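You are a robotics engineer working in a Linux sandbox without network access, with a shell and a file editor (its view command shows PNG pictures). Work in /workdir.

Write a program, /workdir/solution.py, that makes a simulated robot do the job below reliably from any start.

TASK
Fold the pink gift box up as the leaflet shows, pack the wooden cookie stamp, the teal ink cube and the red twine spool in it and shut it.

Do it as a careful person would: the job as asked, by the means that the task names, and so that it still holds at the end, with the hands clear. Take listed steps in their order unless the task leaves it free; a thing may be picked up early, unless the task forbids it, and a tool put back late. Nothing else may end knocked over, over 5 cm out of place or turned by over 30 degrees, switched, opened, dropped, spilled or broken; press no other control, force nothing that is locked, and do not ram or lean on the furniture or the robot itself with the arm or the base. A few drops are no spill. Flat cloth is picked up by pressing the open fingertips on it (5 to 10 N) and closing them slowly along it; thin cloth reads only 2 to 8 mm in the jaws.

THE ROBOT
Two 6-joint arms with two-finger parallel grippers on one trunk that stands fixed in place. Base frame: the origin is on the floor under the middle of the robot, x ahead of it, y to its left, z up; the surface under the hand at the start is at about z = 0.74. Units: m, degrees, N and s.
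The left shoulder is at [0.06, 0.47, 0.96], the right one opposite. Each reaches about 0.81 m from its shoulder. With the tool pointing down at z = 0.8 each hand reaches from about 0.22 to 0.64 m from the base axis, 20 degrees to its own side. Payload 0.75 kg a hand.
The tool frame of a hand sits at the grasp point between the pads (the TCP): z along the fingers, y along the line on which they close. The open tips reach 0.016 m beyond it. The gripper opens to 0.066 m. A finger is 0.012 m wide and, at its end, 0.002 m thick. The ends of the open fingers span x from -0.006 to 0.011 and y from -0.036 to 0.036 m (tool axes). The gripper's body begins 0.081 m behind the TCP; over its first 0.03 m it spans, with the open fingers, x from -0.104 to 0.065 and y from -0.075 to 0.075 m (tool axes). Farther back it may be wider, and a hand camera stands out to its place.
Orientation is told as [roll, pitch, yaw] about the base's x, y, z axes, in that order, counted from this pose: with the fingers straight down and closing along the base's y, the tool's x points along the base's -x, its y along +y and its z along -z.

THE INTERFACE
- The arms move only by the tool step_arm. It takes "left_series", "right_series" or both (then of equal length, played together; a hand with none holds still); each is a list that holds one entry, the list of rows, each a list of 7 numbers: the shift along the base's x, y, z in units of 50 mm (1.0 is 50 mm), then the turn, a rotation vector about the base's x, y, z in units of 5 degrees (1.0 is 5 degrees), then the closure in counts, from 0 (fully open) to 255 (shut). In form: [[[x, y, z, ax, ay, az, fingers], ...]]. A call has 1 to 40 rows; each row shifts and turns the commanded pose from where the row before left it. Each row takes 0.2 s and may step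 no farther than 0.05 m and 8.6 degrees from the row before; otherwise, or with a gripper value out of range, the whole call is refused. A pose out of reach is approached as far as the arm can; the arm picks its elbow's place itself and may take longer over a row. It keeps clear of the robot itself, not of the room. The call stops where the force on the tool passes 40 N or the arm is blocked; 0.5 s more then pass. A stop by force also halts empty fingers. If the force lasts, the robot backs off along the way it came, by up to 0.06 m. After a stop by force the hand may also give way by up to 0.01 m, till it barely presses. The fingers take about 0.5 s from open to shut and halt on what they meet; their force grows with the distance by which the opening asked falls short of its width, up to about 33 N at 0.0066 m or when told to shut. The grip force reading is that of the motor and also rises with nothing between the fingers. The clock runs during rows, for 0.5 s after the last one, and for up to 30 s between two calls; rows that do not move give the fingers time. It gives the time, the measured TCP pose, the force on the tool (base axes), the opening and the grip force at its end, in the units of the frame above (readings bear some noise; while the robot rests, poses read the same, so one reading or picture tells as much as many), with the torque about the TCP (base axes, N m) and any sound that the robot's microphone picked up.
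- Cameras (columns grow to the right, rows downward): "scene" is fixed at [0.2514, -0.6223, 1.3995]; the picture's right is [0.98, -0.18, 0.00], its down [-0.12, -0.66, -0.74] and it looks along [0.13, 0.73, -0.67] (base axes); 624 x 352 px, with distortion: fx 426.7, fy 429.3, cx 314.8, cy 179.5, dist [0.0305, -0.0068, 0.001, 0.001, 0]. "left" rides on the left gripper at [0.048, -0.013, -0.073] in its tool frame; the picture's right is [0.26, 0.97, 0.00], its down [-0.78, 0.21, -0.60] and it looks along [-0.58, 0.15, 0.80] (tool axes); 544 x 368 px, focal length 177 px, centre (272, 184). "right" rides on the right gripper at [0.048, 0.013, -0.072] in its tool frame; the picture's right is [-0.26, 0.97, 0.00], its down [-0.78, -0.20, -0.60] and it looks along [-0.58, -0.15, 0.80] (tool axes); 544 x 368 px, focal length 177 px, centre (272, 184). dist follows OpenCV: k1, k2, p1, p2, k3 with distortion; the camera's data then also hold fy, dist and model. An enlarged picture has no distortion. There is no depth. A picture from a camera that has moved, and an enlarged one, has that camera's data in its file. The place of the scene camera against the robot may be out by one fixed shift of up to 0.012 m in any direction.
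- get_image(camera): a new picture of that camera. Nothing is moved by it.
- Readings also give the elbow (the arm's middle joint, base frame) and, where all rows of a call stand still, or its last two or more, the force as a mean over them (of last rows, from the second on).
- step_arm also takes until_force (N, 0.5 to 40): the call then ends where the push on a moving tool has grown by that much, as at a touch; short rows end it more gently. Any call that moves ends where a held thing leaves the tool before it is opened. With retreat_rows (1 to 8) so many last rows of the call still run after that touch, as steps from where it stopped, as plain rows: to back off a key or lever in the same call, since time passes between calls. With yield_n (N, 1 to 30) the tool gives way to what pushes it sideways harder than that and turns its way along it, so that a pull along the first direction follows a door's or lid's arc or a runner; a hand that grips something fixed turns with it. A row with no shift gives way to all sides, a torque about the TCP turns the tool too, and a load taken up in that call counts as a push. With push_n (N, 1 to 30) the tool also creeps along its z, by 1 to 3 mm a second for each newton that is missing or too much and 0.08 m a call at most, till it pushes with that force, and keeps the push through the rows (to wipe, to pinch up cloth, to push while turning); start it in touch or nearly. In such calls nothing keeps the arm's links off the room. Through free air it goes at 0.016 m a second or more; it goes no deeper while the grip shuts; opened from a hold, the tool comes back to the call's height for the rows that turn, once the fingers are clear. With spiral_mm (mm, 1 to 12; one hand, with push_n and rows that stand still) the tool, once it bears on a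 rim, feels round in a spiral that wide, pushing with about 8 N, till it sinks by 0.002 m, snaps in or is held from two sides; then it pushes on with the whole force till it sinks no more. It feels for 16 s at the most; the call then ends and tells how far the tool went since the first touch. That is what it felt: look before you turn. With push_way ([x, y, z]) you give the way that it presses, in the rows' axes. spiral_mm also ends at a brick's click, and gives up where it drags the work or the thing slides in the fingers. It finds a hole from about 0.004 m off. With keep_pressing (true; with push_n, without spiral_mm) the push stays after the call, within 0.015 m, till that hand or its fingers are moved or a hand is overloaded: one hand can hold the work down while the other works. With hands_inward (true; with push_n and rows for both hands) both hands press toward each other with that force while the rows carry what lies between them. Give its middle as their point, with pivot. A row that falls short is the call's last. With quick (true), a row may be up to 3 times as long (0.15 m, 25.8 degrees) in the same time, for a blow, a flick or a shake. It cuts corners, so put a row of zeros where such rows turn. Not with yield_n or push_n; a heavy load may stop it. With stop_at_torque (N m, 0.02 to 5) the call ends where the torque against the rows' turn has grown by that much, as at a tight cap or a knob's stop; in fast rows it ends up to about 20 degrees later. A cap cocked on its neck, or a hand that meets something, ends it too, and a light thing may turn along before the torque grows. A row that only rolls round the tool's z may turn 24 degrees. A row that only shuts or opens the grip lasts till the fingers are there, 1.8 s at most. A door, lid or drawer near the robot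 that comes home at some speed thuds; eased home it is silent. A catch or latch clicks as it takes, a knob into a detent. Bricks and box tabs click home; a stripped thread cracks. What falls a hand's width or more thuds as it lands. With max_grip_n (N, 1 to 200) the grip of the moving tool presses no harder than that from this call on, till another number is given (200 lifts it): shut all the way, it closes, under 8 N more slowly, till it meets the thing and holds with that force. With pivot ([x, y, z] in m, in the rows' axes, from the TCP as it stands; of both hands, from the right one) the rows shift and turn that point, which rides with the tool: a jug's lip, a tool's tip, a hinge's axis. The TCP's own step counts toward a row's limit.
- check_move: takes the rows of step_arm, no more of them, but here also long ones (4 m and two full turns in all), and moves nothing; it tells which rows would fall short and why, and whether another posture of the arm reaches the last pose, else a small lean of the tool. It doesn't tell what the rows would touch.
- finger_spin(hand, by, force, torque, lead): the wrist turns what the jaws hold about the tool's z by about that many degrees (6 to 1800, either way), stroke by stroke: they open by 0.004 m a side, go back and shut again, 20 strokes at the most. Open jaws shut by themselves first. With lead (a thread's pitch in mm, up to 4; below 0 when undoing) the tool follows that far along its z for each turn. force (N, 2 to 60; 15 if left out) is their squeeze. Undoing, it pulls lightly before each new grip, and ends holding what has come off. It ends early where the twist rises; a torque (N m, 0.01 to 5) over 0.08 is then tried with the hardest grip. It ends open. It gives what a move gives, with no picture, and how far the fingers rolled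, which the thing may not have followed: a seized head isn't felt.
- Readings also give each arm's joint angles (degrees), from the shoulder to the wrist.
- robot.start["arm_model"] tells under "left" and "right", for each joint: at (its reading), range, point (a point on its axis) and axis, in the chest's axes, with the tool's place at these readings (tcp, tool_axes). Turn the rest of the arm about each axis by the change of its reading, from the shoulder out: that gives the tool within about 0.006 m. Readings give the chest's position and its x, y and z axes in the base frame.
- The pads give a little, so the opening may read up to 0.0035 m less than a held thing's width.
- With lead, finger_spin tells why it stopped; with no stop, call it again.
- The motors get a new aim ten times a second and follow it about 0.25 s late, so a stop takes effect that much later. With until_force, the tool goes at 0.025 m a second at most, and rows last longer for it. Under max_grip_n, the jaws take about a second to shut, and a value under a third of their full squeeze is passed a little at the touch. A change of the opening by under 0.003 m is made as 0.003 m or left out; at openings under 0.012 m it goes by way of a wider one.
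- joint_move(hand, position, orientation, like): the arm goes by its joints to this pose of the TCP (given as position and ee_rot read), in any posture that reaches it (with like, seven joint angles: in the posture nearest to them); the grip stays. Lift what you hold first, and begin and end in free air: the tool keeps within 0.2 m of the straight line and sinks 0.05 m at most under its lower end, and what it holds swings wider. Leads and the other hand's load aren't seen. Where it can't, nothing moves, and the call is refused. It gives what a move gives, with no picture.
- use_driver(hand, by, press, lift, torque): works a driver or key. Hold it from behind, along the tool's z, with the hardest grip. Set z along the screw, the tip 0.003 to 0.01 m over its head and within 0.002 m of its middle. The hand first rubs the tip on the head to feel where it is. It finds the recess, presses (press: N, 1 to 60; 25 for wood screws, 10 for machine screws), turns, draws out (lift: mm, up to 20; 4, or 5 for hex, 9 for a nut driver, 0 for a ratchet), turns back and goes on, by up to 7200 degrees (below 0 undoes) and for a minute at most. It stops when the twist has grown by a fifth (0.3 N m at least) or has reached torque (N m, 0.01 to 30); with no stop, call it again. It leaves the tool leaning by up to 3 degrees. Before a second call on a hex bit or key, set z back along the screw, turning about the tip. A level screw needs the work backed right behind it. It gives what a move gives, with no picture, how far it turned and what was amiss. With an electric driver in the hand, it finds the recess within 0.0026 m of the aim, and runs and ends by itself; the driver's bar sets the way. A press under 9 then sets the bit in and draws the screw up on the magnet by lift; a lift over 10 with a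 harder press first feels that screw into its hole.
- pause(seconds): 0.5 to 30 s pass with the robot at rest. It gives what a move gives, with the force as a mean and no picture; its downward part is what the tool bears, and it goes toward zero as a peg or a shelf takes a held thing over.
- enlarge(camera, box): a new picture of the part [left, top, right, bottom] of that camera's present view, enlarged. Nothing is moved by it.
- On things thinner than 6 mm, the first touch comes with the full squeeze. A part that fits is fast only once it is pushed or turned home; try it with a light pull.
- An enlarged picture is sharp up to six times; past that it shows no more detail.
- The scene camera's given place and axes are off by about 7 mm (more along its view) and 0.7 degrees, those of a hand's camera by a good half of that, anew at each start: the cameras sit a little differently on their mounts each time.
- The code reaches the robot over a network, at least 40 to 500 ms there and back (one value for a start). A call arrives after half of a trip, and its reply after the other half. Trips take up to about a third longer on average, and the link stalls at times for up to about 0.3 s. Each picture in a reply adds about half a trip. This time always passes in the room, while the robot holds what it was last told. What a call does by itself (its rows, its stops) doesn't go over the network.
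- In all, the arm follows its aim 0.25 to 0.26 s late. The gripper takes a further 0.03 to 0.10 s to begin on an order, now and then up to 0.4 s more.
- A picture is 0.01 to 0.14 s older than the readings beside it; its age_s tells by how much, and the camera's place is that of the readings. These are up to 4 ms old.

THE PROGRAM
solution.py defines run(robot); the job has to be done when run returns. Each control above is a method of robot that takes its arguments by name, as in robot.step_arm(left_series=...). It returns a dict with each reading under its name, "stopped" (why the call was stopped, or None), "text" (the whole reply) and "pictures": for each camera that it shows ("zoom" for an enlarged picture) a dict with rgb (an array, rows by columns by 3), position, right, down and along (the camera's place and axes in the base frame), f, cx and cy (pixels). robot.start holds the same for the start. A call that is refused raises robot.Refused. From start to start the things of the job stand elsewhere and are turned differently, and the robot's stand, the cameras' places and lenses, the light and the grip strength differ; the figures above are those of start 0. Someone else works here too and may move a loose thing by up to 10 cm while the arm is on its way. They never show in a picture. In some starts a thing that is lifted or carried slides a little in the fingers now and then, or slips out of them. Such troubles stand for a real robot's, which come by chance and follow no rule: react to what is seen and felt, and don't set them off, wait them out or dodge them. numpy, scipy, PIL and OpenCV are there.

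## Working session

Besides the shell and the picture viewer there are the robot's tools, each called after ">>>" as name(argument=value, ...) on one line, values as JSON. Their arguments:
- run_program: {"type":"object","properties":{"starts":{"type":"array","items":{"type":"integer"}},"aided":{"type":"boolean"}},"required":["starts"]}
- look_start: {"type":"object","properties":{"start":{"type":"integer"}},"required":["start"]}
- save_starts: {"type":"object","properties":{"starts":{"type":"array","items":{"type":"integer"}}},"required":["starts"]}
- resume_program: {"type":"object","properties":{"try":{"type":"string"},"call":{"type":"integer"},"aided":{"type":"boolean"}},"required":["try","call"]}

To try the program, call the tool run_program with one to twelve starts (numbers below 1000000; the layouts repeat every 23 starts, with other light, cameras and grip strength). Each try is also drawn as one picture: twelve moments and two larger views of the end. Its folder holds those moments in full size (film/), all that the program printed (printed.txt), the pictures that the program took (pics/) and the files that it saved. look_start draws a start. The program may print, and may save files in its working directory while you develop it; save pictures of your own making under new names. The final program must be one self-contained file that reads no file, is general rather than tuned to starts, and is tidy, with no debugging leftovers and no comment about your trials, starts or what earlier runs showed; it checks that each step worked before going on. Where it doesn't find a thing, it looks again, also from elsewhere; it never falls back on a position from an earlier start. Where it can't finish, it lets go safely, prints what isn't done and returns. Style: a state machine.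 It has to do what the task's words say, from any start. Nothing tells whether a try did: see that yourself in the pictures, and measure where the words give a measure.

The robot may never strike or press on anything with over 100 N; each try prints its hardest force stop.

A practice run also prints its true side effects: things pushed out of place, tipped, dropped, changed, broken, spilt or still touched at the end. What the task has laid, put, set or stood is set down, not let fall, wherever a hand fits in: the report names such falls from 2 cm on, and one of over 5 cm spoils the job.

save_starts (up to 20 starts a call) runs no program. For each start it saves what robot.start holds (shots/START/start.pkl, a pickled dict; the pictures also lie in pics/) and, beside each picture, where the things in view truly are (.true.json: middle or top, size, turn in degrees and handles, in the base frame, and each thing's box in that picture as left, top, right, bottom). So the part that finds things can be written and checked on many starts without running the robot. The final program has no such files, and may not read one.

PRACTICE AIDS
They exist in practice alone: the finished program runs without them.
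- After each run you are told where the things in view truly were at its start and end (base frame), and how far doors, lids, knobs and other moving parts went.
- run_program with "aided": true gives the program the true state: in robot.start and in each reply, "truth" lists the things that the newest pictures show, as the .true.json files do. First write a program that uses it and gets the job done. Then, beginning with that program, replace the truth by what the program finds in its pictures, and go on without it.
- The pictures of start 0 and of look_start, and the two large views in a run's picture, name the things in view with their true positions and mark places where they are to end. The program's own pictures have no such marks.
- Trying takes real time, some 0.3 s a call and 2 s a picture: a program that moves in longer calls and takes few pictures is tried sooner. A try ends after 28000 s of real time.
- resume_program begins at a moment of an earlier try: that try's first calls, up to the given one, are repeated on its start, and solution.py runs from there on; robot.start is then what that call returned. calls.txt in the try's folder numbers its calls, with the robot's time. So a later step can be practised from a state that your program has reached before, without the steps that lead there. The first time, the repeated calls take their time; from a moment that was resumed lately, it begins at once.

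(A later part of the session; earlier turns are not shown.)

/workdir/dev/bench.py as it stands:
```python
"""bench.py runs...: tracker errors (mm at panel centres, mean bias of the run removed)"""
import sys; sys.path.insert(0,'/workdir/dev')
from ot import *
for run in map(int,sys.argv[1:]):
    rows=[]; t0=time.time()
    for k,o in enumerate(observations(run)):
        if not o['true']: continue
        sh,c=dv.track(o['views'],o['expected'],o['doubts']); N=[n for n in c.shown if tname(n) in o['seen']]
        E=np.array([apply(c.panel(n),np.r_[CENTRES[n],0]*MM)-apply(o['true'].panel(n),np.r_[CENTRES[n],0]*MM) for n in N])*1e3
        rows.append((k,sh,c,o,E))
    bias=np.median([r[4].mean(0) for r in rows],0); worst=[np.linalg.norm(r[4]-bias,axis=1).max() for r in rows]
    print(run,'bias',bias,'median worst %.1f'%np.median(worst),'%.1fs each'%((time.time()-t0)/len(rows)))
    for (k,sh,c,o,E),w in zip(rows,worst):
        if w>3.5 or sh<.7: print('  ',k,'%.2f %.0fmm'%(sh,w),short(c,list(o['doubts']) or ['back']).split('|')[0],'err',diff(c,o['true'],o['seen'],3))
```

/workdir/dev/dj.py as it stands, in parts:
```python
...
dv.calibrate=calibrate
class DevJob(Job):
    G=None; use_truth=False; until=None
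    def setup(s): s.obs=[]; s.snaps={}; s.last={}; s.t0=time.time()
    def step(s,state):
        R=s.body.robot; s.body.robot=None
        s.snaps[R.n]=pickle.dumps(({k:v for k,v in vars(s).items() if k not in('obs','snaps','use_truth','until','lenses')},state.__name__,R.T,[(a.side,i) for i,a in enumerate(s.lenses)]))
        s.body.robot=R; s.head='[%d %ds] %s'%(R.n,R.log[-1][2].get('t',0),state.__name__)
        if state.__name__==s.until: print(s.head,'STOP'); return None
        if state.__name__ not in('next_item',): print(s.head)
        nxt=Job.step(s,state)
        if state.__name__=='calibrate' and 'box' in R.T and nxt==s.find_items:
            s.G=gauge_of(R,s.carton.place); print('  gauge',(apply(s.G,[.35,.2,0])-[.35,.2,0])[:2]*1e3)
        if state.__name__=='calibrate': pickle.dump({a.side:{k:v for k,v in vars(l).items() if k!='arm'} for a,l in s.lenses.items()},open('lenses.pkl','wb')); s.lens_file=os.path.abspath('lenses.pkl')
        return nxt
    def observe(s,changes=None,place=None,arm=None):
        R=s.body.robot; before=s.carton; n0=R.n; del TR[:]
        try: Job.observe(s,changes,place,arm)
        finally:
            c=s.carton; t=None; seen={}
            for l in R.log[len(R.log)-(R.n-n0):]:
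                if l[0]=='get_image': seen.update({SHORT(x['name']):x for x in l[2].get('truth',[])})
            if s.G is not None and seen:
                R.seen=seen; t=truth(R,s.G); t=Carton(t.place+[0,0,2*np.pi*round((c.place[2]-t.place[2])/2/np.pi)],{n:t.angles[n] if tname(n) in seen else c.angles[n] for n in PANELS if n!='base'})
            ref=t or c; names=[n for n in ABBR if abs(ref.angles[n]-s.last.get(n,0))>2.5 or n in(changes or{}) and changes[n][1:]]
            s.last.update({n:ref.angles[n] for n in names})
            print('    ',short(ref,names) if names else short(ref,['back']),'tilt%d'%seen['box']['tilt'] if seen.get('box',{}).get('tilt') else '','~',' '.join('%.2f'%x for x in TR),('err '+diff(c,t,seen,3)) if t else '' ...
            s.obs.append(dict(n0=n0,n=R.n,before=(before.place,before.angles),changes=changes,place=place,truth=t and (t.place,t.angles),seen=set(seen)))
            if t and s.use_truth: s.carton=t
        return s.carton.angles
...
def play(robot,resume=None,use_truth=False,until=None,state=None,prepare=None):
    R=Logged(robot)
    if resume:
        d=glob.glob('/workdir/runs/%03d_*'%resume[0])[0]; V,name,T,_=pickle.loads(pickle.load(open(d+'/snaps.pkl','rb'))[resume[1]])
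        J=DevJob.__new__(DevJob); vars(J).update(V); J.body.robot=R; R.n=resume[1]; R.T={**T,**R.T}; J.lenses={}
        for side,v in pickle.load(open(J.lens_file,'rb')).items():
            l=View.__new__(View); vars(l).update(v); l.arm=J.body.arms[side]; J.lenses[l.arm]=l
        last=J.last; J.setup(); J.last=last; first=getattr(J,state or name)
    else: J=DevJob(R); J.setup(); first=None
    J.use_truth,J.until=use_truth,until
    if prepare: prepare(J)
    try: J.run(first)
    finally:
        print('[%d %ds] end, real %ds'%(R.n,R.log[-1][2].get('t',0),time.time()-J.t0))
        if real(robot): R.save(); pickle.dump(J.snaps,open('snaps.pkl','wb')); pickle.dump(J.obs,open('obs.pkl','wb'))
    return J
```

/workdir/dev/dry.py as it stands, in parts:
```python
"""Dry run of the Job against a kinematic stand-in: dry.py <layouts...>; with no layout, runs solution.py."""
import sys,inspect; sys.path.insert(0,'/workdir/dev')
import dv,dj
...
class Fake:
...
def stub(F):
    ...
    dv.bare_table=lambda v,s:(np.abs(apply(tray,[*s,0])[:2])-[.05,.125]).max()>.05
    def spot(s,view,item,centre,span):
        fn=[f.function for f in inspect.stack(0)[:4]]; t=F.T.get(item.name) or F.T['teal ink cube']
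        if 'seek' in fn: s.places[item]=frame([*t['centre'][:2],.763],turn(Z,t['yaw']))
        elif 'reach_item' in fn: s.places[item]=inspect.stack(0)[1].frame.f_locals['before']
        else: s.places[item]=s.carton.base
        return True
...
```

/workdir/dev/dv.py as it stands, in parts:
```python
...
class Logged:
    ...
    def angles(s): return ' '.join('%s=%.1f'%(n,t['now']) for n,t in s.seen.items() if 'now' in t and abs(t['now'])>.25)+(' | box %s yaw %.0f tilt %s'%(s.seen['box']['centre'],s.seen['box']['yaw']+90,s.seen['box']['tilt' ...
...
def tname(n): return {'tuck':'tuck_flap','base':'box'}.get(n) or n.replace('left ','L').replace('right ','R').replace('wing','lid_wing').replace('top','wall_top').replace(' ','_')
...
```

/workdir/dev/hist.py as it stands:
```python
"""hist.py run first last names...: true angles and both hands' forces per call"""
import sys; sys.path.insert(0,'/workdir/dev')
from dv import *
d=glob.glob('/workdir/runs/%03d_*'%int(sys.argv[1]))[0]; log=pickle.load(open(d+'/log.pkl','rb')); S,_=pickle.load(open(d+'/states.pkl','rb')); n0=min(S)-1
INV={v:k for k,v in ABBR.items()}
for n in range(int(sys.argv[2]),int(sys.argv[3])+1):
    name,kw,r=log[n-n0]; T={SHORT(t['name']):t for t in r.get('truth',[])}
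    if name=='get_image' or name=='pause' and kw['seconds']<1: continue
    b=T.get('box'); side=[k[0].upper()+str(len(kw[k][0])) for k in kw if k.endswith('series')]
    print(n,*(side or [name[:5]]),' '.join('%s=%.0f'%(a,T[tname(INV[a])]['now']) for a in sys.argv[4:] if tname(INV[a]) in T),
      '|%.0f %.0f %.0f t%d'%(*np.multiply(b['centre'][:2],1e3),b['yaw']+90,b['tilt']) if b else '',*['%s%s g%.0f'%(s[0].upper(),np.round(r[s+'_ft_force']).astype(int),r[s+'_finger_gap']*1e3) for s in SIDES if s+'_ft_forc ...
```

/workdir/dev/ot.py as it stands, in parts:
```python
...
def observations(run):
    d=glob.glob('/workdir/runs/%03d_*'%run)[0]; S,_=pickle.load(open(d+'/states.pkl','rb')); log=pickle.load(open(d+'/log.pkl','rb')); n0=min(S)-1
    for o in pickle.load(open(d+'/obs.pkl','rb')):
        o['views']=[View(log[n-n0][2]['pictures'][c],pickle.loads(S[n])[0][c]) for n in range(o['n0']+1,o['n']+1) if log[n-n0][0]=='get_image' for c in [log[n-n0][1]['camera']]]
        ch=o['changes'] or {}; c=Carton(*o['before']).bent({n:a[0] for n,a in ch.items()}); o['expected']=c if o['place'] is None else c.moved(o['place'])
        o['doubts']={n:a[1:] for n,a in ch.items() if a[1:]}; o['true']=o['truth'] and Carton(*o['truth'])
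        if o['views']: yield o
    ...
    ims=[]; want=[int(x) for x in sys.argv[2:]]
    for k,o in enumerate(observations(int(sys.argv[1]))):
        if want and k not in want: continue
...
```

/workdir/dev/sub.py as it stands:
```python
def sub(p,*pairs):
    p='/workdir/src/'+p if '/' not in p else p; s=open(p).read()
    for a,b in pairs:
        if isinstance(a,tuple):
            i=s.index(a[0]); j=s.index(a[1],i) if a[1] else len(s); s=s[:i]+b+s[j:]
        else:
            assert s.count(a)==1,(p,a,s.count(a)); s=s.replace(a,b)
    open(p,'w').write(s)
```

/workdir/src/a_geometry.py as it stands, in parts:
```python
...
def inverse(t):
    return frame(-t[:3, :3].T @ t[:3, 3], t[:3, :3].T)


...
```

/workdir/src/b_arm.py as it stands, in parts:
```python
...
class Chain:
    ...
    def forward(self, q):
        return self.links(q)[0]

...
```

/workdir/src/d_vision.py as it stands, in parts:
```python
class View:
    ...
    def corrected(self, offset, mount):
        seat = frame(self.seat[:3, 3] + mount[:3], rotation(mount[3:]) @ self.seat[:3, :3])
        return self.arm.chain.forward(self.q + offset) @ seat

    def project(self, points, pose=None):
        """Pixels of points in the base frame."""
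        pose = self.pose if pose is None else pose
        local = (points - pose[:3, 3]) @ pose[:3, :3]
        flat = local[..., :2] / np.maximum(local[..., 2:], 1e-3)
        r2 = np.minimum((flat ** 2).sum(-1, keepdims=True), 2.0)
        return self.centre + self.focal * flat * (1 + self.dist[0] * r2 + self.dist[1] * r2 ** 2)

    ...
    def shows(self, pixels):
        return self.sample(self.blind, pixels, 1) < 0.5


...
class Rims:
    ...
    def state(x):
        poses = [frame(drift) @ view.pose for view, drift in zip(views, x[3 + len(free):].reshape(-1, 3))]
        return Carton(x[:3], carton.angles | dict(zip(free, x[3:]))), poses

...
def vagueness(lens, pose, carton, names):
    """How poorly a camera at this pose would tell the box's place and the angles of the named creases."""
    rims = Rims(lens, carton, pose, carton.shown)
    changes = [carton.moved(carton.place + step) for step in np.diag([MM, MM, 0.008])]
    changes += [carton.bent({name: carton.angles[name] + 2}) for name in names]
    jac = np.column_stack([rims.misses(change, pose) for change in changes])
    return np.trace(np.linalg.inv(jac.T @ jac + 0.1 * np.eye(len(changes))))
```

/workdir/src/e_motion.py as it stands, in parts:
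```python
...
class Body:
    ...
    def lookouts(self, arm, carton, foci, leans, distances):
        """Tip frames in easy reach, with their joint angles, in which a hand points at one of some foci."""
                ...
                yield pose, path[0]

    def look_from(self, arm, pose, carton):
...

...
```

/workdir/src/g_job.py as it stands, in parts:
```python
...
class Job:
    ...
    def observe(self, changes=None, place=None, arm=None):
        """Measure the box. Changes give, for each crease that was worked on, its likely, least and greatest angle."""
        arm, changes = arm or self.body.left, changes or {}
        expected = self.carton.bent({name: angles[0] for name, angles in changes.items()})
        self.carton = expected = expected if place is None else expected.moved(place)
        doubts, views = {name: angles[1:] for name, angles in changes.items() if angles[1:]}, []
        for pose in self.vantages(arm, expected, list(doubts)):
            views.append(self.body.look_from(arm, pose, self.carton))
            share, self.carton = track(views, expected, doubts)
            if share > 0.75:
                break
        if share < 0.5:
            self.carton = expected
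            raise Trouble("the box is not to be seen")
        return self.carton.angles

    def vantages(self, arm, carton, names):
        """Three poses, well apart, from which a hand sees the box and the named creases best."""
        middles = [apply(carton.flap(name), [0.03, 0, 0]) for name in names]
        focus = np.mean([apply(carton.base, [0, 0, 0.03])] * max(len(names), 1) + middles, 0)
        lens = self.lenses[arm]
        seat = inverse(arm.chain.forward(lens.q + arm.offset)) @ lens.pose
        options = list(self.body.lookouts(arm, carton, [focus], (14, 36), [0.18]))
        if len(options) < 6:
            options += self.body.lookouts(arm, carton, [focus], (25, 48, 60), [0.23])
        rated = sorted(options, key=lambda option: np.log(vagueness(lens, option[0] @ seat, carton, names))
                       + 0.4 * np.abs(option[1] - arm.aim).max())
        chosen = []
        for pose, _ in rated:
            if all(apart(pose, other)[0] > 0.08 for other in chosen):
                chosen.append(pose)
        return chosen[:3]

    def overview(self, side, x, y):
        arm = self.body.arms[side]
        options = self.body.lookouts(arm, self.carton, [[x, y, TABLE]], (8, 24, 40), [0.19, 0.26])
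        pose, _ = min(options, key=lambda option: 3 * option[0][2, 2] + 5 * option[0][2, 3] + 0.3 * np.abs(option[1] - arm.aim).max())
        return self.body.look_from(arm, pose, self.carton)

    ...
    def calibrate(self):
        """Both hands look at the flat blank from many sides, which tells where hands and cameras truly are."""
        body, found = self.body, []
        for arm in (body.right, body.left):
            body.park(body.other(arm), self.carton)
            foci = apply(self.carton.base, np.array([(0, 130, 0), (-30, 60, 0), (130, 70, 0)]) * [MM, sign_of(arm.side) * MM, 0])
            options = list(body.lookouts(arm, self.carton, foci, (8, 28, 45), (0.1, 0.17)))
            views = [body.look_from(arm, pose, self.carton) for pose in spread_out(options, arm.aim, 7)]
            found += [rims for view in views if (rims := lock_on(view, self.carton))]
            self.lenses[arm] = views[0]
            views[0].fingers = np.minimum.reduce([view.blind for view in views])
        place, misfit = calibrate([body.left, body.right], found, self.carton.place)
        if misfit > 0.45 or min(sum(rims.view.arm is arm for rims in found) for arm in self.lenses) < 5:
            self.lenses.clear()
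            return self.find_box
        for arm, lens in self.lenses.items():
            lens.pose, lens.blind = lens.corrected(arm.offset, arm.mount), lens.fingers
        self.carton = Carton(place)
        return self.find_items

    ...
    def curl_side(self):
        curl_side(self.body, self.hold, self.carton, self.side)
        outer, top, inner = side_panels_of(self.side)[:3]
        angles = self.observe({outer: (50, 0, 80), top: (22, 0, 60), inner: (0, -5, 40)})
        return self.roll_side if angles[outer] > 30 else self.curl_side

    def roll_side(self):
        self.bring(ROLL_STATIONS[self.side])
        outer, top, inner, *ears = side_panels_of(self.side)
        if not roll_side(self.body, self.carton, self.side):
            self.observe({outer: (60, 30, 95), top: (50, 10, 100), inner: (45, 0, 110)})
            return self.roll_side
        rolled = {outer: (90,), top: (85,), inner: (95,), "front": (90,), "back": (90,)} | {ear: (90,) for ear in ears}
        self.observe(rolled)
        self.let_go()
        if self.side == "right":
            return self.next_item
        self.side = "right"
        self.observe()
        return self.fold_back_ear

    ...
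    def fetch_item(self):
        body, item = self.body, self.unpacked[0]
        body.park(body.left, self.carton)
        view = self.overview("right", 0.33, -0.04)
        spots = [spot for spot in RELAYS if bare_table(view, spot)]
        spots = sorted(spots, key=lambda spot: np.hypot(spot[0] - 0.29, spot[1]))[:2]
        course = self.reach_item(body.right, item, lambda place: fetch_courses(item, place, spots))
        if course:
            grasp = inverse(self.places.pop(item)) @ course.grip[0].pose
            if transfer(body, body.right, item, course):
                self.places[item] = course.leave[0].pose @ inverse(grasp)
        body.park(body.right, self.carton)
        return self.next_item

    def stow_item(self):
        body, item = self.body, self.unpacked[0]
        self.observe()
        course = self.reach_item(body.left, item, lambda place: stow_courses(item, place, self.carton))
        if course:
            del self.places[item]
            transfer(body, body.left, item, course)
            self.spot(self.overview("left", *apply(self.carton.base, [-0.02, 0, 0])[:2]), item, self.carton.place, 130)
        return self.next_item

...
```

```bash
cd /workdir && python3 - <<'E'
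import sys; sys.path.insert(0,'/workdir/dev')
from sub import sub
sub('g_job.py',('''        lens = self.lenses[arm]
        seat = inverse(arm.chain.forward(lens.q + arm.offset)) @ lens.pose
        options = list(self.body.lookouts(arm, carton, [focus], (14, 36), [0.18]))
        if len(options) < 6:
            options += self.body.lookouts(arm, carton, [focus], (25, 48, 60), [0.23])
        rated = sorted(options, key=lambda option: np.log(vagueness(lens, option[0] @ seat, carton, names))
                       + 0.4 * np.abs(option[1] - arm.aim).max())
''','''        lens = self.lenses[arm]
        options = list(self.body.lookouts(arm, carton, [focus], (14, 36), [0.215]))
        if len(options) < 6:
            options += self.body.lookouts(arm, carton, [focus], (25, 48, 60), [0.26])
        rated = sorted(options, key=lambda option: np.log(vagueness(lens, lens.riding(option[0]), carton, names))
                       + 0.4 * np.abs(option[1] - arm.aim).max())
'''),
(('    def overview(','    def spot('),'''    def overview(self, side, x, y, span=0.15):
        """A hand's view that shows as much as may be of the table around a point."""
        def shortfall(option):
            pose, q = option
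            hidden = 1 - lens.shows(lens.project(area, lens.riding(pose))).mean()
            return 4 * hidden + pose[2, 2] + 2 * pose[2, 3] + 0.1 * np.abs(q - arm.aim).max()

        arm = self.body.arms[side]
        lens, steps = self.lenses[arm], np.linspace(-span, span, 7)
        area = np.array(list(product(x + steps, y + steps, [TABLE])))
        options = self.body.lookouts(arm, self.carton, [[x, y, TABLE]], (8, 24, 40), (0.2, 0.29))
        return self.body.look_from(arm, min(options, key=shortfall)[0], self.carton)

'''),
("            lens.pose, lens.blind = lens.corrected(arm.offset, arm.mount), lens.fingers\n","            lens.pose = lens.corrected(arm.offset, arm.mount)\n"),
("            views[0].fingers = np.minimum.reduce([view.blind for view in views])\n","            views[0].blind = np.minimum.reduce([view.blind for view in views])\n"),
("            if share > 0.75:","            if share > 0.7:"),("        if share < 0.5:","        if share < 0.35:"),
("top: (22, 0, 60), inner: (0, -5, 40)","top: (22, 0, 50), inner: (0, -15, 30)"),
("outer: (60, 30, 95), top: (50, 10, 100), inner: (45, 0, 110)","outer: (60, 20, 95), top: (50, 0, 100), inner: (45, -10, 110)"),
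('self.overview("right", 0.33, -0.04)','self.overview("right", 0.33, -0.02, 0.1)'),
("[-0.02, 0, 0])[:2]), item","[-0.02, 0, 0])[:2], 0.06), item"),
('''        if not roll_side(self.body, self.carton, self.side):
            self.observe({outer: (60, 20, 95), top: (50, 0, 100), inner: (45, -10, 110)})
            return self.roll_side''','''        if not roll_side(self.body, self.carton, self.side):
            self.observe({outer: (60, 20, 95), top: (50, 0, 100), inner: (45, -10, 110)})
            return self.roll_side'''),
("return self.roll_side if angles[outer] > 30 else self.curl_side","return self.roll_side if angles[outer] > 35 and angles[top] + angles[inner] > 8 else self.curl_side"))
sub('d_vision.py',("    def project(self","    def riding(self, tip):\n        \"\"\"The camera's frame when its hand's fingertips are elsewhere.\"\"\"\n        return tip @ inverse(self.arm.chain.forward(self.q + self.arm.offset)) @ self.pose\n\n    def project(self"))
sub('/workdir/dev/dj.py',("R.log[-1][2].get('t',0),state.__name__)","clock(R),state.__name__)"),("R.log[-1][2].get('t',0),time.time()","clock(R),time.time()"),("class DevJob","def clock(R): return next((l[2]['t'] for l in R.log[::-1] if 't' in l[2]),0)\nclass DevJob"),
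 ("n:t.angles[n] if tname(n) in seen else c.angles[n]","n:t.angles[n] if tname(n) in seen else c.angles[n]"))
E
cat > solution.py <<'E'
import sys; sys.path.insert(0,'/workdir/dev')
from dj import *
def run(robot): play(robot)
E
(for k in 3 12; do python3 dev/dry.py $k 2>&1 | grep -E 'cost|==|Not done|: |rror|end,' | grep -v ' ear' | uniq | cut -c1-150; done)
```

```text
== layout 3
  cost 0.9 left [] post 0.19 (d0.55 pitch58 slack22) left wing/rail@0:1 left inner/fing64@15:8 left top/fing64@15:8
[507 974s] end, real 28s
== layout 12
[498 971s] end, real 27s
```

>>> run_program(starts=[3,12], aided=true)

```text
start 3: the program ran to its end; ended at 836 s after 399 calls; force stops 1, the hardest at 45 N; side effects: none; picture: runs/067_start3/film.png
truly, at the start (base frame, m): pink gift box middle [0.38, 0.262, 0.741], turned -89.0 degrees; wooden cookie stamp middle [0.455, -0.078, 0.753], turned 164.0 degrees; pink gift box inside top [0.384, 0.263, 0.743], turned -89.0 degrees; teal ink cube middle [0.434, -0.15, 0.753], turned 164.0 degrees; red twine spool middle [0.413, -0.222, 0.753], turned 164.0 degrees; pink gift box front wall middle [0.289, 0.261, 0.741], turned to 0.0 degrees (shut 90.0, open 0.0); pink gift box right front ear middle [0.293, 0.145, 0.741], turned to -0.0 degrees (shut 90.0, open 0.0); pink gift box right outer wall middle [0.382, 0.137, 0.741], turned to -0.0 degrees (shut 90.0, open 0.0); pink gift box back wall middle [0.47, 0.264, 0.741], turned to -0.0 degrees (shut 90.0, open 0.0); pink gift box left front ear middle [0.288, 0.377, 0.741], turned to -0.0 degrees (shut 90.0, open 0.0); pink gift box right wall top middle [0.382, 0.103, 0.741], turned to 0.0 degrees (shut 90.0, open 0.0); pink gift box left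 outer wall middle [0.377, 0.387, 0.741], turned to -0.0 degrees (shut 90.0, open 0.0); pink gift box right back ear middle [0.471, 0.148, 0.741], turned to 0.0 degrees (shut 90.0, open 0.0); narrow kit tray middle [0.434, -0.15, 0.745], turned 164.0 degrees; pink gift box right inner wall middle [0.383, 0.068, 0.741], turned to 0.0 degrees (shut 90.0, open 0.0); pink gift box left wall top middle [0.377, 0.422, 0.741], turned to 0.0 degrees (shut 90.0, open 0.0)
truly, at the end (base frame, m): pink gift box middle [0.357, 0.24, 0.741], turned -155.0 degrees; wooden cookie stamp middle [0.455, -0.078, 0.753], turned 164.0 degrees; pink gift box inside top [0.358, 0.237, 0.743], turned -155.0 degrees; teal ink cube middle [0.434, -0.15, 0.753], turned 164.0 degrees; red twine spool middle [0.413, -0.222, 0.753], turned 164.0 degrees; pink gift box front wall middle [0.329, 0.298, 0.772], turned to 82.2 degrees (shut 90.0, open 0.0); pink gift box left inner wall middle [0.45, 0.285, 0.809], turned to 72.9 degrees (shut 90.0, open 0.0); pink gift box left front ear middle [0.426, 0.314, 0.775], turned to 80.8 degrees (shut 90.0, open 0.0); pink gift box tuck flap middle [0.397, 0.154, 0.944], turned to 0.1 degrees (shut 90.0, open 0.0); pink gift box right front ear middle [0.222, 0.258, 0.77], turned to -23.6 degrees (shut 90.0, open 0.0); pink gift box left wall top middle [0.476, 0.297, 0.795], turned to 34.6 degrees (shut 90.0, open 0.0); pink gift box lid middle [0.392, 0.165, 0.859], turned to 6.6 degrees (shut 90.0, open 0.0); pink gift box left lid wing middle [0.488, 0.209, 0.86], turned to -2.7 degrees (shut 90.0, open 0.0); pink gift box left outer wall middle [0.459, 0.289, 0.766], turned to 51.8 degrees (shut 90.0, open 0.0); pink gift box right lid wing middle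 [0.297, 0.12, 0.86], turned to 0.1 degrees (shut 90.0, open 0.0); narrow kit tray middle [0.434, -0.15, 0.745], turned 164.0 degrees
truly, parts that move: pink gift box front wall turns from 90 (shut) to 0 (open) degrees: 0 at the start, 0 to 153.1 on the way, 82.2 at the end; pink gift box right front ear turns from 90 (shut) to 0 (open) degrees: -0 at the start, -47 to 0.3 on the way, -23.6 at the end; pink gift box right outer wall turns from 90 (shut) to 0 (open) degrees: -0 at the start, -0.4 to 2.3 on the way, 0.3 at the end; pink gift box back wall turns from 90 (shut) to 0 (open) degrees: -0 at the start, -0 to 85.4 on the way, 75.3 at the end; pink gift box left front ear turns from 90 (shut) to 0 (open) degrees: -0 at the start, -47 to 137.6 on the way, 80.8 at the end; pink gift box right wall top turns from 90 (shut) to 0 (open) degrees: 0 at the start, -0.3 to 3.1 on the way, 1 at the end; pink gift box left outer wall turns from 90 (shut) to 0 (open) degrees: -0 at the start, -0 to 93.3 on the way, 51.8 at the end; pink gift box right back ear turns from 90 (shut) to 0 (open) degrees: 0 at the start, -0.2 to 0.2 on the way, -0.2 at the end
 [ 419. -222.] err 3 -1 yaw -23 tilt0
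     stamp 0.98 [461. -77.] err 3 1 yaw 1 tilt0
[59 126s] lay_out
     B=-0 |305 239 7  ~ 1.00 err -0.2 -1.7 0.2  chk 0.98/268
[72 153s] lay_out
[72 153s] crease_wing
     Lw=19 |305 236 7  ~ 1.00 err 0.5 -0.6 0.0  chk 1.00/60
[90 191s] raise_back
     B=73 lid=6 Lw=-3 Rfe=3 |291 241 -2  ~ 0.95 err -0.7 -1.3 -0.3  chk 0.86/173
[115 255s] crease_front
     B=75 |354 245 -62  ~ 0.95 err -1.3 -0.4 0.1  chk 0.91/126
     F=10 B=73 |356 242 -62  ~ 0.92 err 1.1 -0.7 0.5  chk 0.99/82
[148 325s] crease_front
     F=24 B=72 |356 241 -63  ~ 0.95 err -2.0 -0.8 0.2 B72:-4 chk 1.00/80
[167 364s] erect_front
     B=70 |355 240 -62  ~ 0.99 err -1.2 -1.4 0.1 B70:-3 chk 0.63/324
     F=63 B=64 lid=12 |350 246 -62  ~ 0.98 err 0.5 -0.5 0.2 tuck0:+3
[193 420s] set_front
     F=91 Lfe=-23 Rfe=-24 |349 247 -62  ~ 1.00 err 0.0 -0.9 0.1 B64:-4 lid13:+4 tuck0:+5 Lw-3:+5
[209 460s] fold_back_ear
     B=76 |355 256 -33  ~ 0.99 err -0.1 -1.8 0.1 tuck0:+4
     Lbe=86 |352 255 -32  ~ 0.91 err -1.4 -1.0 -0.1 tuck0:+3
[225 500s] fold_front_ear
     F=80 lid=15 Lfe=80 |351 255 -32  ~ 0.89 err -0.8 -0.6 0.1 tuck0:+3
[236 531s] curl_side
     lid=11 Lbe=83 Lo=49 Lt=25 Li=1 |350 257 -31  ~ 0.98 err -3.1 -1.5 -0.2 B78:-3 lid11:+3
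[249 561s] roll_side
     B=81 |360 238 -63  ~ 0.91 err -1.6 -0.5 0.1 B81:-5 lid9:+6
  [265] row 3 (left hand): the held thing left the tool
  [266] row 1 (left hand): the held thing left the tool
  [273] row 3 (left hand): the held thing left the tool
  [280] row 1 (left hand): the held thing left the tool
     Lo=53 Lt=60 Li=45 |359 239 -63  ~ 0.97 err 1.8 0.2 -0.2 Rw0:+3
[289 630s] roll_side
  [300] row 3 (left hand): the held thing left the tool
  [306] row 3 (left hand): the held thing left the tool
  [312] row 3 (left hand): the held thing left the tool
     B=78 Lo=50 Lt=55 Li=45 |361 240 -63  ~ 0.98 err -2.3 -0.9 -0.1 B78:-4 lid11:+4 tuck0:+3 Rw0:+5
[322 688s] roll_side
  [328] row 25 (left hand): the force on the tool passed its limit at 45 N (the readings are from 
roll_side: a hand was stopped on its way
     B=80 |365 237 -64  ~ 0.85 err -0.4 0.5 -0.0 tuck0:+3 Ro0:+4 Rw0:+5
[337 716s] roll_side
  [346] row 3 (left hand): the held thing left the tool
     Lo=52 Lt=60 Li=45 |361 239 -63  ~ 0.97 err 2.1 0.2 -0.3 tuck0:+3 Lw-3:-4
[364 765s] roll_side
     Lo=53 Lt=60 Li=45 |361 238 -63  ~ 0.97 err 1.8 0.2 -0.2 tuck0:+3 Rw0:+3
[389 811s] roll_side
Not done: the step roll_side and those after it.
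[399 835s] end, real 1499s

start 12: the program ran to its end; ended at 1196 s after 612 calls; force stops 0; side effects: none; picture: runs/067_start12/film.png
truly, at the start (base frame, m): pink gift box middle [0.322, 0.173, 0.741], turned -59.0 degrees; wooden cookie stamp middle [0.501, -0.156, 0.753], turned 132.0 degrees; pink gift box inside top [0.325, 0.175, 0.743], turned -59.0 degrees; teal ink cube middle [0.446, -0.207, 0.753], turned 132.0 degrees; red twine spool middle [0.39, -0.257, 0.753], turned 132.0 degrees; narrow kit tray middle [0.446, -0.207, 0.745], turned 132.0 degrees; pink gift box front wall middle [0.245, 0.126, 0.741], turned to 0.0 degrees (shut 90.0, open 0.0); pink gift box back wall middle [0.399, 0.22, 0.741], turned to -0.0 degrees (shut 90.0, open 0.0); pink gift box right outer wall middle [0.387, 0.066, 0.741], turned to -0.0 degrees (shut 90.0, open 0.0); pink gift box right front ear middle [0.306, 0.027, 0.741], turned to -0.0 degrees (shut 90.0, open 0.0); pink gift box left outer wall middle [0.257, 0.279, 0.741], turned to -0.0 degrees (shut 90.0, open 0.0); pink gift box left front ear middle [0.185, 0.225, 0.741], turned to -0.0 degrees (shut 90.0, open 0.0); pink gift box right back ear middle [0.458, 0.12, 0.741], turned to 0.0 degrees (shut 90.0, open 0.0); pink gift box right wall top middle [0.405, 0.036, 0.741], turned to 0.0 degrees (shut 90.0, open 0.0); pink gift box left back ear middle [0.337, 0.318, 0.741], turned to 0.0 degrees (shut 90.0, open 0.0); pink gift box left wall top middle [0.238, 0.309, 0.741], turned to 0.0 degrees (shut 90.0, open 0.0)
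truly, at the end (base frame, m): pink gift box right wall top middle [0.384, 0.308, 0.805], turned to 83.4 degrees (shut 90.0, open 0.0); pink gift box right lid wing middle [0.382, 0.295, 0.782], turned to 103.2 degrees (shut 90.0, open 0.0); pink gift box right outer wall middle [0.385, 0.311, 0.773], turned to 89.6 degrees (shut 90.0, open 0.0); pink gift box right inner wall middle [0.384, 0.304, 0.774], turned to 95.9 degrees (shut 90.0, open 0.0); pink gift box lid middle [0.369, 0.219, 0.804], turned to 89.0 degrees (shut 90.0, open 0.0); pink gift box back wall middle [0.311, 0.229, 0.773], turned to 91.1 degrees (shut 90.0, open 0.0); narrow kit tray middle [0.446, -0.208, 0.745], turned 132.0 degrees; pink gift box front wall middle [0.427, 0.209, 0.773], turned to 89.2 degrees (shut 90.0, open 0.0); pink gift box left wall top middle [0.353, 0.13, 0.805], turned to 83.0 degrees (shut 90.0, open 0.0); pink gift box left inner wall middle [0.354, 0.134, 0.774], turned to 96.3 degrees (shut 90.0, open 0.0); pink gift box left outer wall middle [0.353, 0.127, 0.773], turned to 89.6 degrees (shut 90.0, open 0.0)
truly, parts that move: pink gift box front wall turns from 90 (shut) to 0 (open) degrees: 0 at the start, 0 to 153.4 on the way, 89.2 at the end; pink gift box back wall turns from 90 (shut) to 0 (open) degrees: -0 at the start, -0 to 91.2 on the way, 91.1 at the end; pink gift box right outer wall turns from 90 (shut) to 0 (open) degrees: -0 at the start, -0 to 90.5 on the way, 89.6 at the end; pink gift box right front ear turns from 90 (shut) to 0 (open) degrees: -0 at the start, -47.9 to 147.5 on the way, 89.5 at the end; pink gift box left outer wall turns from 90 (shut) to 0 (open) degrees: -0 at the start, -1.5 to 90.5 on the way, 89.6 at the end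; pink gift box left front ear turns from 90 (shut) to 0 (open) degrees: -0 at the start, -47.9 to 141.1 on the way, 89.5 at the end; pink gift box right back ear turns from 90 (shut) to 0 (open) degrees: 0 at the start, -1.4 to 154.9 on the way, 89.5 at the end; pink gift box right wall top turns from 90 (shut) to 0 (open) degrees: 0 at the start, -0.2 to 99.5 on the way, 83.4 at the end
4] SOUND heard click, click
     F=88 Lfe=90 Lbe=90 Lo=91 Lt=83 Li=95 |354 245 -63  ~ 0.52 0.49 0.76 err 1.0 1.3 0.1 lid3:+4 tuck0:-4 Lw-3:-7 Rw-0:-7
     B=88 |356 245 -63  ~ 0.53 0.85 err 0.9 1.1 0.3 tuck0:-8 Lw-3:-7 Rw-0:-7
[290 591s] fold_back_ear
     B=89 |366 222 -188  ~ 0.93 err 1.2 0.4 0.3 tuck0:-11 Lw-3:-5 Rw-0:-4 chk 0.79/174
     B=90 |366 223 -188  ~ 0.98 err 0.9 0.7 0.1 lid0:+4 tuck0:-11 Lw-3:-5 Rw-0:-4 chk 0.93/426
     lid=-0 Rbe=89 Ro=3 |368 222 -189  ~ 0.86 err 0.5 -0.4 0.2 lid-0:+4 tuck0:-10 Lw-3:-5 Rw-0:-4
[329 671s] fold_front_ear
     Rfe=84 |368 222 -188  ~ 0.96 err -0.1 -1.3 0.1 tuck0:-10 Lw-3:-5
[338 695s] curl_side
     Ro=50 Rt=25 Ri=2 Rw=-13 |370 221 -188  ~ 0.89 err 1.5 0.1 0.3 tuck0:-9 Lw-3:-8
[353 728s] roll_side
  [364] row 3 (left hand): the held thing left the tool
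  [364] SOUND heard click, click
     Rfe=90 Ro=89 Rt=85 Ri=95 Rw=-0 |371 221 -188  ~ 0.96 err 1.4 -0.8 0.1 lid-0:+5 tuck0:-10 Lw-3:-8 Rw-0:-13
[382 780s] fetch_item
     cube 1.08 [ 452. -204.] err 1 1 yaw 0 tilt0
[404 820s] stow_item
     B=90 |370 224 -188  ~ 0.96 err 1.4 -1.7 0.2 lid-0:+5 tuck0:-11 Lw-3:-8 Rw-0:-13
     cube 1.04 [261. -10.] err 2 1 yaw -3 tilt0
     cube 0.85 [344. 195.] err 4 -2 yaw 22 tilt0
[426 857s] fetch_item
     spool 1.09 [ 396. -254.] err 2 1 yaw 3 tilt0
[448 897s] stow_item
     B=90 |370 224 -188  ~ 0.93 err 1.4 -1.5 0.2 lid-0:+5 tuck0:-10 Lw-3:-9 Rw-0:-13
     spool 1.07 [262. -11.] err 3 -1 yaw 42 tilt0
     spool 1.07 [350. 252.] err 0 1 yaw -43 tilt0
[470 935s] fetch_item
     stamp 1.36 [ 507. -152.] err 1 3 yaw 0 tilt0
[492 973s] stow_item
     B=90 |370 224 -188  ~ 0.96 err 1.6 -2.2 0.2 lid-0:+5 tuck0:-10 Lw-3:-7 Rw-0:-13
     stamp 0.96 [300. -13.] err 2 -0 yaw 0 tilt0
     stamp 1.39 [393. 218.] err -0 0 yaw 2 tilt0
[512 1007s] crease_tuck
     B=90 |370 224 -188  ~ 0.96 err 1.4 -1.4 0.2 lid-0:+5 tuck0:-11 Lw-3:-7 Rw-0:-13
     lid=4 |370 223 -188  ~ 0.82 err 1.5 -2.3 0.4 tuck0:-10 Lw-3:-7 Rw-0:-13 chk 0.92/221
     tuck=60 |377 219 -190  ~ 0.96 err 2.2 -0.7 0.3 lid4:+3 Lw-3:-7
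[549 1067s] fold_right_wing
     Lo=87 Lw=-3 Rw=172 |378 215 -191  ~ 0.96 err 0.6 0.7 -0.0 lid3:+4
[566 1098s] fold_left_wing
     tuck=60 Lw=172 Rw=104 |380 218 -189  ~ 0.96 err 2.6 -0.4 0.3 lid4:+4 tuck60:-5 Rw104:-35
[579 1124s] shut_lid
  [588] row 1 (left hand): the held thing left the tool
[606 1181s] check_lid
     lid=89 tuck=90 Lw=103 |372 221 -190  ~ 0.99 err 0.7 0.8 -0.1 Rw103:-35
The box is packed and shut.
[612 1195s] end, real 1996s
```

```bash
cd /workdir
mkdir -p keep && cp -r src keep/src_067
sed -i "s#glob.glob('/workdir/runs/%03d_\*'%run)\[0\]#rundir(run)#; s#glob.glob('/workdir/runs/%03d_\*'%int(sys.argv\[1\]))\[0\]#rundir(sys.argv[1])#; s#glob.glob('/workdir/runs/%03d_\*'%resume\[0\])\[0\]#rundir(resume[0])#; s#observations(int(sys.argv\[1\]))#observations(sys.argv[1])#; s#for run in map(int,sys.argv\[1:\])#for run in sys.argv[1:]#" dev/ot.py dev/hist.py dev/dj.py dev/bench.py
cat >> dev/dv.py <<'E'
def rundir(r):
    "'67.3' = run 67 start 3"
    a,*b=str(r).split('.'); return glob.glob('/workdir/runs/%03d_start%s'%(int(a),b[0] if b else '*'))[0]
E
python3 dev/hist.py 67.3 167 222 F B lid Rw | cut -c1-110; sed -n 8,34p runs/067_start12/printed.txt | cut -c1-130
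```

```text
168 R12 F=24 lid=6 Rw=0 |353 240 -63 t0 L[ 0 -1 -3] g66 R[-4 -6  1] g50
169 joint F=24 B=72 lid=6 Rw=0 |353 240 -63 t0 L[ 3  0 -3] g66 R[-2 -8  1] g50
170 R8 F=24 B=72 lid=6 Rw=0 |353 240 -63 t0 L[ 2  1 -3] g66 R[ 0 -8  2] g50
173 R9 B=72 lid=6 Rw=0 |353 240 -63 t0 L[ 3  0 -1] g66 R[ -3 -10   4] g50
174 R2 B=72 lid=6 Rw=0 |353 240 -63 t0 L[ 2  0 -2] g66 R[-2 -8  3] g50
175 R2 B=72 lid=6 Rw=0 |353 240 -63 t0 L[ 2 -1 -2] g66 R[ 1  6 -4] g50
176 R2 B=72 lid=6 Rw=0 |353 240 -63 t0 L[ 2  1 -2] g66 R[ 3  7 -3] g50
177 R7 B=70 lid=7 Rw=0 |353 240 -63 t0 L[ 2  0 -2] g66 R[2 7 0] g2
178 R3 B=70 lid=7 Rw=0 |353 240 -63 t0 L[ 2  1 -2] g66 R[ 3 -4 14] g2
179 L5 B=70 lid=7 Rw=0 |353 240 -62 t0 L[-6  1 -1] g66 R[ 3 -1 14] g2
182 L19 F=24 B=70 lid=7 Rw=0 |352 240 -62 t0 L[2 0 2] g32 R[ 3 -2 13] g2
183 L3 F=24 B=70 lid=7 Rw=0 |352 240 -62 t0 L[-4  0  5] g32 R[ 4 -2 14] g2
184 L2 F=24 B=70 lid=7 Rw=0 |352 240 -62 t0 L[-2  0  3] g32 R[ 3 -2 14] g2
185 L6 F=40 B=69 lid=11 Rw=0 |349 244 -63 t3 L[ 3 -1 -5] g2 R[ 4 -2 13] g2
186 L4 F=40 B=69 lid=11 Rw=0 |349 244 -63 t3 L[ 4  0 -4] g2 R[ 3 -3 14] g2
187 L12 F=112 B=69 lid=11 Rw=0 |350 244 -63 t3 L[-11   8   4] g2 R[ 3 -4 14] g2
188 pause F=113 B=69 lid=11 Rw=0 |351 244 -63 t3 L[-10   8   4] g2 R[ 3 -3 14] g2
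189 L8 F=64 B=68 lid=11 Rw=0 |349 245 -63 t3 L[ 6  1 -4] g2 R[ 4 -2 13] g2
190 L6 F=63 B=65 lid=11 Rw=0 |348 245 -62 t0 L[ 6 -2 -4] g30 R[ 3 -2 13] g2
191 L21 F=63 B=64 lid=12 Rw=0 |347 246 -62 t0 L[-1  0 -4] g66 R[ 4 -2 13] g2
194 L13 F=63 B=64 lid=12 Rw=0 |347 246 -62 t0 L[ 5 -3 -1] g42 R[ 4 -3 13] g2
195 L3 F=63 B=64 lid=12 Rw=0 |347 246 -62 t0 L[ 2 -2  3] g42 R[ 4 -4 14] g2
196 L2 F=63 B=64 lid=12 Rw=0 |347 246 -62 t0 L[ 0 -1  3] g42 R[ 3 -2 13] g2
197 L2 F=63 B=64 lid=12 Rw=0 |347 246 -62 t0 L[ 4 -2 -4] g42 R[ 4 -2 13] g2
198 L2 F=63 B=64 lid=12 Rw=0 |347 246 -62 t0 L[-6  2  1] g42 R[ 4 -3 13] g2
199 L13 F=139 B=64 lid=13 Rw=0 |347 246 -63 t0 L[-6  7  7] g30 R[ 2 -3 13] g2
200 L3 F=144 B=64 lid=13 Rw=0 |347 246 -63 t0 L[-3  8 21] g30 R[ 3 -4 12] g2
201 pause F=147 B=64 lid=13 Rw=0 |347 246 -63 t0 L[-2  4 12] g30 R[ 2 -4 14] g2
202 L1 F=149 B=64 lid=13 Rw=0 |347 246 -63 t0 L[-3  7 22] g30 R[ 4 -4 12] g2
203 pause F=152 B=64 lid=13 Rw=0 |347 246 -63 t0 L[-1  4 14] g30 R[ 3 -5 13] g2
204 pause F=153 B=64 lid=13 Rw=0 |347 246 -63 t0 L[ 0  4 11] g30 R[ 3 -4 13] g2
205 L12 F=91 B=64 lid=13 Rw=0 |346 246 -62 t0 L[ 0  1 -5] g43 R[ 5 -3 13] g2
206 L13 F=91 B=64 lid=13 Rw=0 |346 247 -62 t0 L[-1  0 -4] g66 R[ 4 -3 12] g2
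209 R10 F=91 B=85 lid=5 Rw=0 |349 251 -62 t0 L[ 1 -1 -4] g66 R[ -1 -11  12] g2
210 R3 F=91 B=85 lid=5 Rw=0 |342 255 -62 t1 L[ 0 -1 -3] g66 R[-2 -5  0] g2
211 R8 F=91 B=80 lid=9 Rw=0 |352 256 -33 t0 L[ 0  0 -3] g66 R[-4 -5  3] g2
212 R3 F=91 B=76 lid=12 Rw=0 |352 256 -33 t0 L[ 0  0 -2] g66 R[7 8 8] g2
213 L4 F=91 B=76 lid=13 Rw=0 |352 256 -33 t0 L[-5  4 -1] g66 R[ 5  8 10] g2
216 L35 B=75 lid=14 Rw=0 |352 255 -33 t0 L[1 0 2] g0 R[ 2  0 10] g2
217 L4 B=75 lid=14 Rw=0 |352 255 -33 t0 L[13 -1 -5] g0 R[2 0 9] g2
218 L2 B=75 lid=14 Rw=0 |352 255 -33 t0 L[-2  0 -4] g0 R[2 0 9] g2
219 L2 B=75 lid=14 Rw=0 |352 255 -33 t0 L[13 -1 -6] g0 R[ 2 -1  9] g2
220 L21 F=91 B=74 lid=14 Rw=0 |349 255 -32 t0 L[ 5 -1 -5] g0 R[ 2  0 10] g2
221 pause F=91 B=74 lid=14 Rw=0 |349 255 -32 t0 L[ 4  0 -4] g0 R[ 2  0 10] g2
222 L14 B=74 lid=15 Rw=0 |349 255 -32 t0 L[ 0 -1 -5] g0 R[ 1 -1 10] g2
     stamp 0.94 [ 510. -155.] err 5 -1 yaw 3 tilt0
[62 118s] lay_out
[62 118s] crease_wing
  [76] row 4 (left hand): the held thing left the tool
     Lw=22 |323 175 32  ~ 0.96 err 0.5 -0.6 0.0  chk 0.89/244
[85 160s] raise_back
     B=76 Lw=-3 |292 243 -3  ~ 0.94 err 0.6 -0.2 0.1  chk 0.90/253
[114 226s] crease_front
     B=76 |352 237 -62  ~ 0.99 err 0.0 -0.9 -0.1  chk 0.91/120
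     F=8 B=72 Rbe=-3 |356 226 -63  ~ 0.95 err -0.5 1.6 0.2 B72:-4 lid1:+3 Lw-3:-7 chk 1.00/75
[145 290s] crease_front
     F=22 B=72 |356 225 -63  ~ 0.95 err -0.5 1.7 0.2 B72:-4 lid1:+4 Lw-3:-6 chk 0.99/75
[161 324s] erect_front
     B=70 Rfe=3 |357 224 -63  ~ 1.00 err 0.0 1.4 -0.1 B70:-3 Lw-3:-3 chk 0.96/296
     F=63 B=66 lid=6 |352 229 -63  ~ 0.98 err 0.7 0.8 0.2 tuck0:+3 Rw0:+3
[188 376s] set_front
     F=91 Lfe=-23 Rfe=-24 |351 230 -63  ~ 1.00 err 0.5 -0.1 0.2 B66:-3 tuck0:+4
[204 413s] fold_back_ear
     B=86 lid=3 |362 248 -32  ~ 0.96 err 0.9 -0.0 0.3 
     Lbe=94 |360 248 -32  ~ 0.96 err -0.2 1.2 0.2 Lw-3:-3
[221 451s] fold_front_ear
     F=85 Lfe=82 |360 248 -32  ~ 0.95 err -0.2 -0.3 0.1 
[232 479s] curl_side
     Lo=49 Lt=25 Li=2 Rbe=-1 |361 249 -32  ~ 0.98 err -0.8 -1.4 0.1 
[247 511s] roll_side
     B=87 |355 246 -63  ~ 0.93 err -1.3 -0.7 0.2 
  [264] SOUND heard click, click
```

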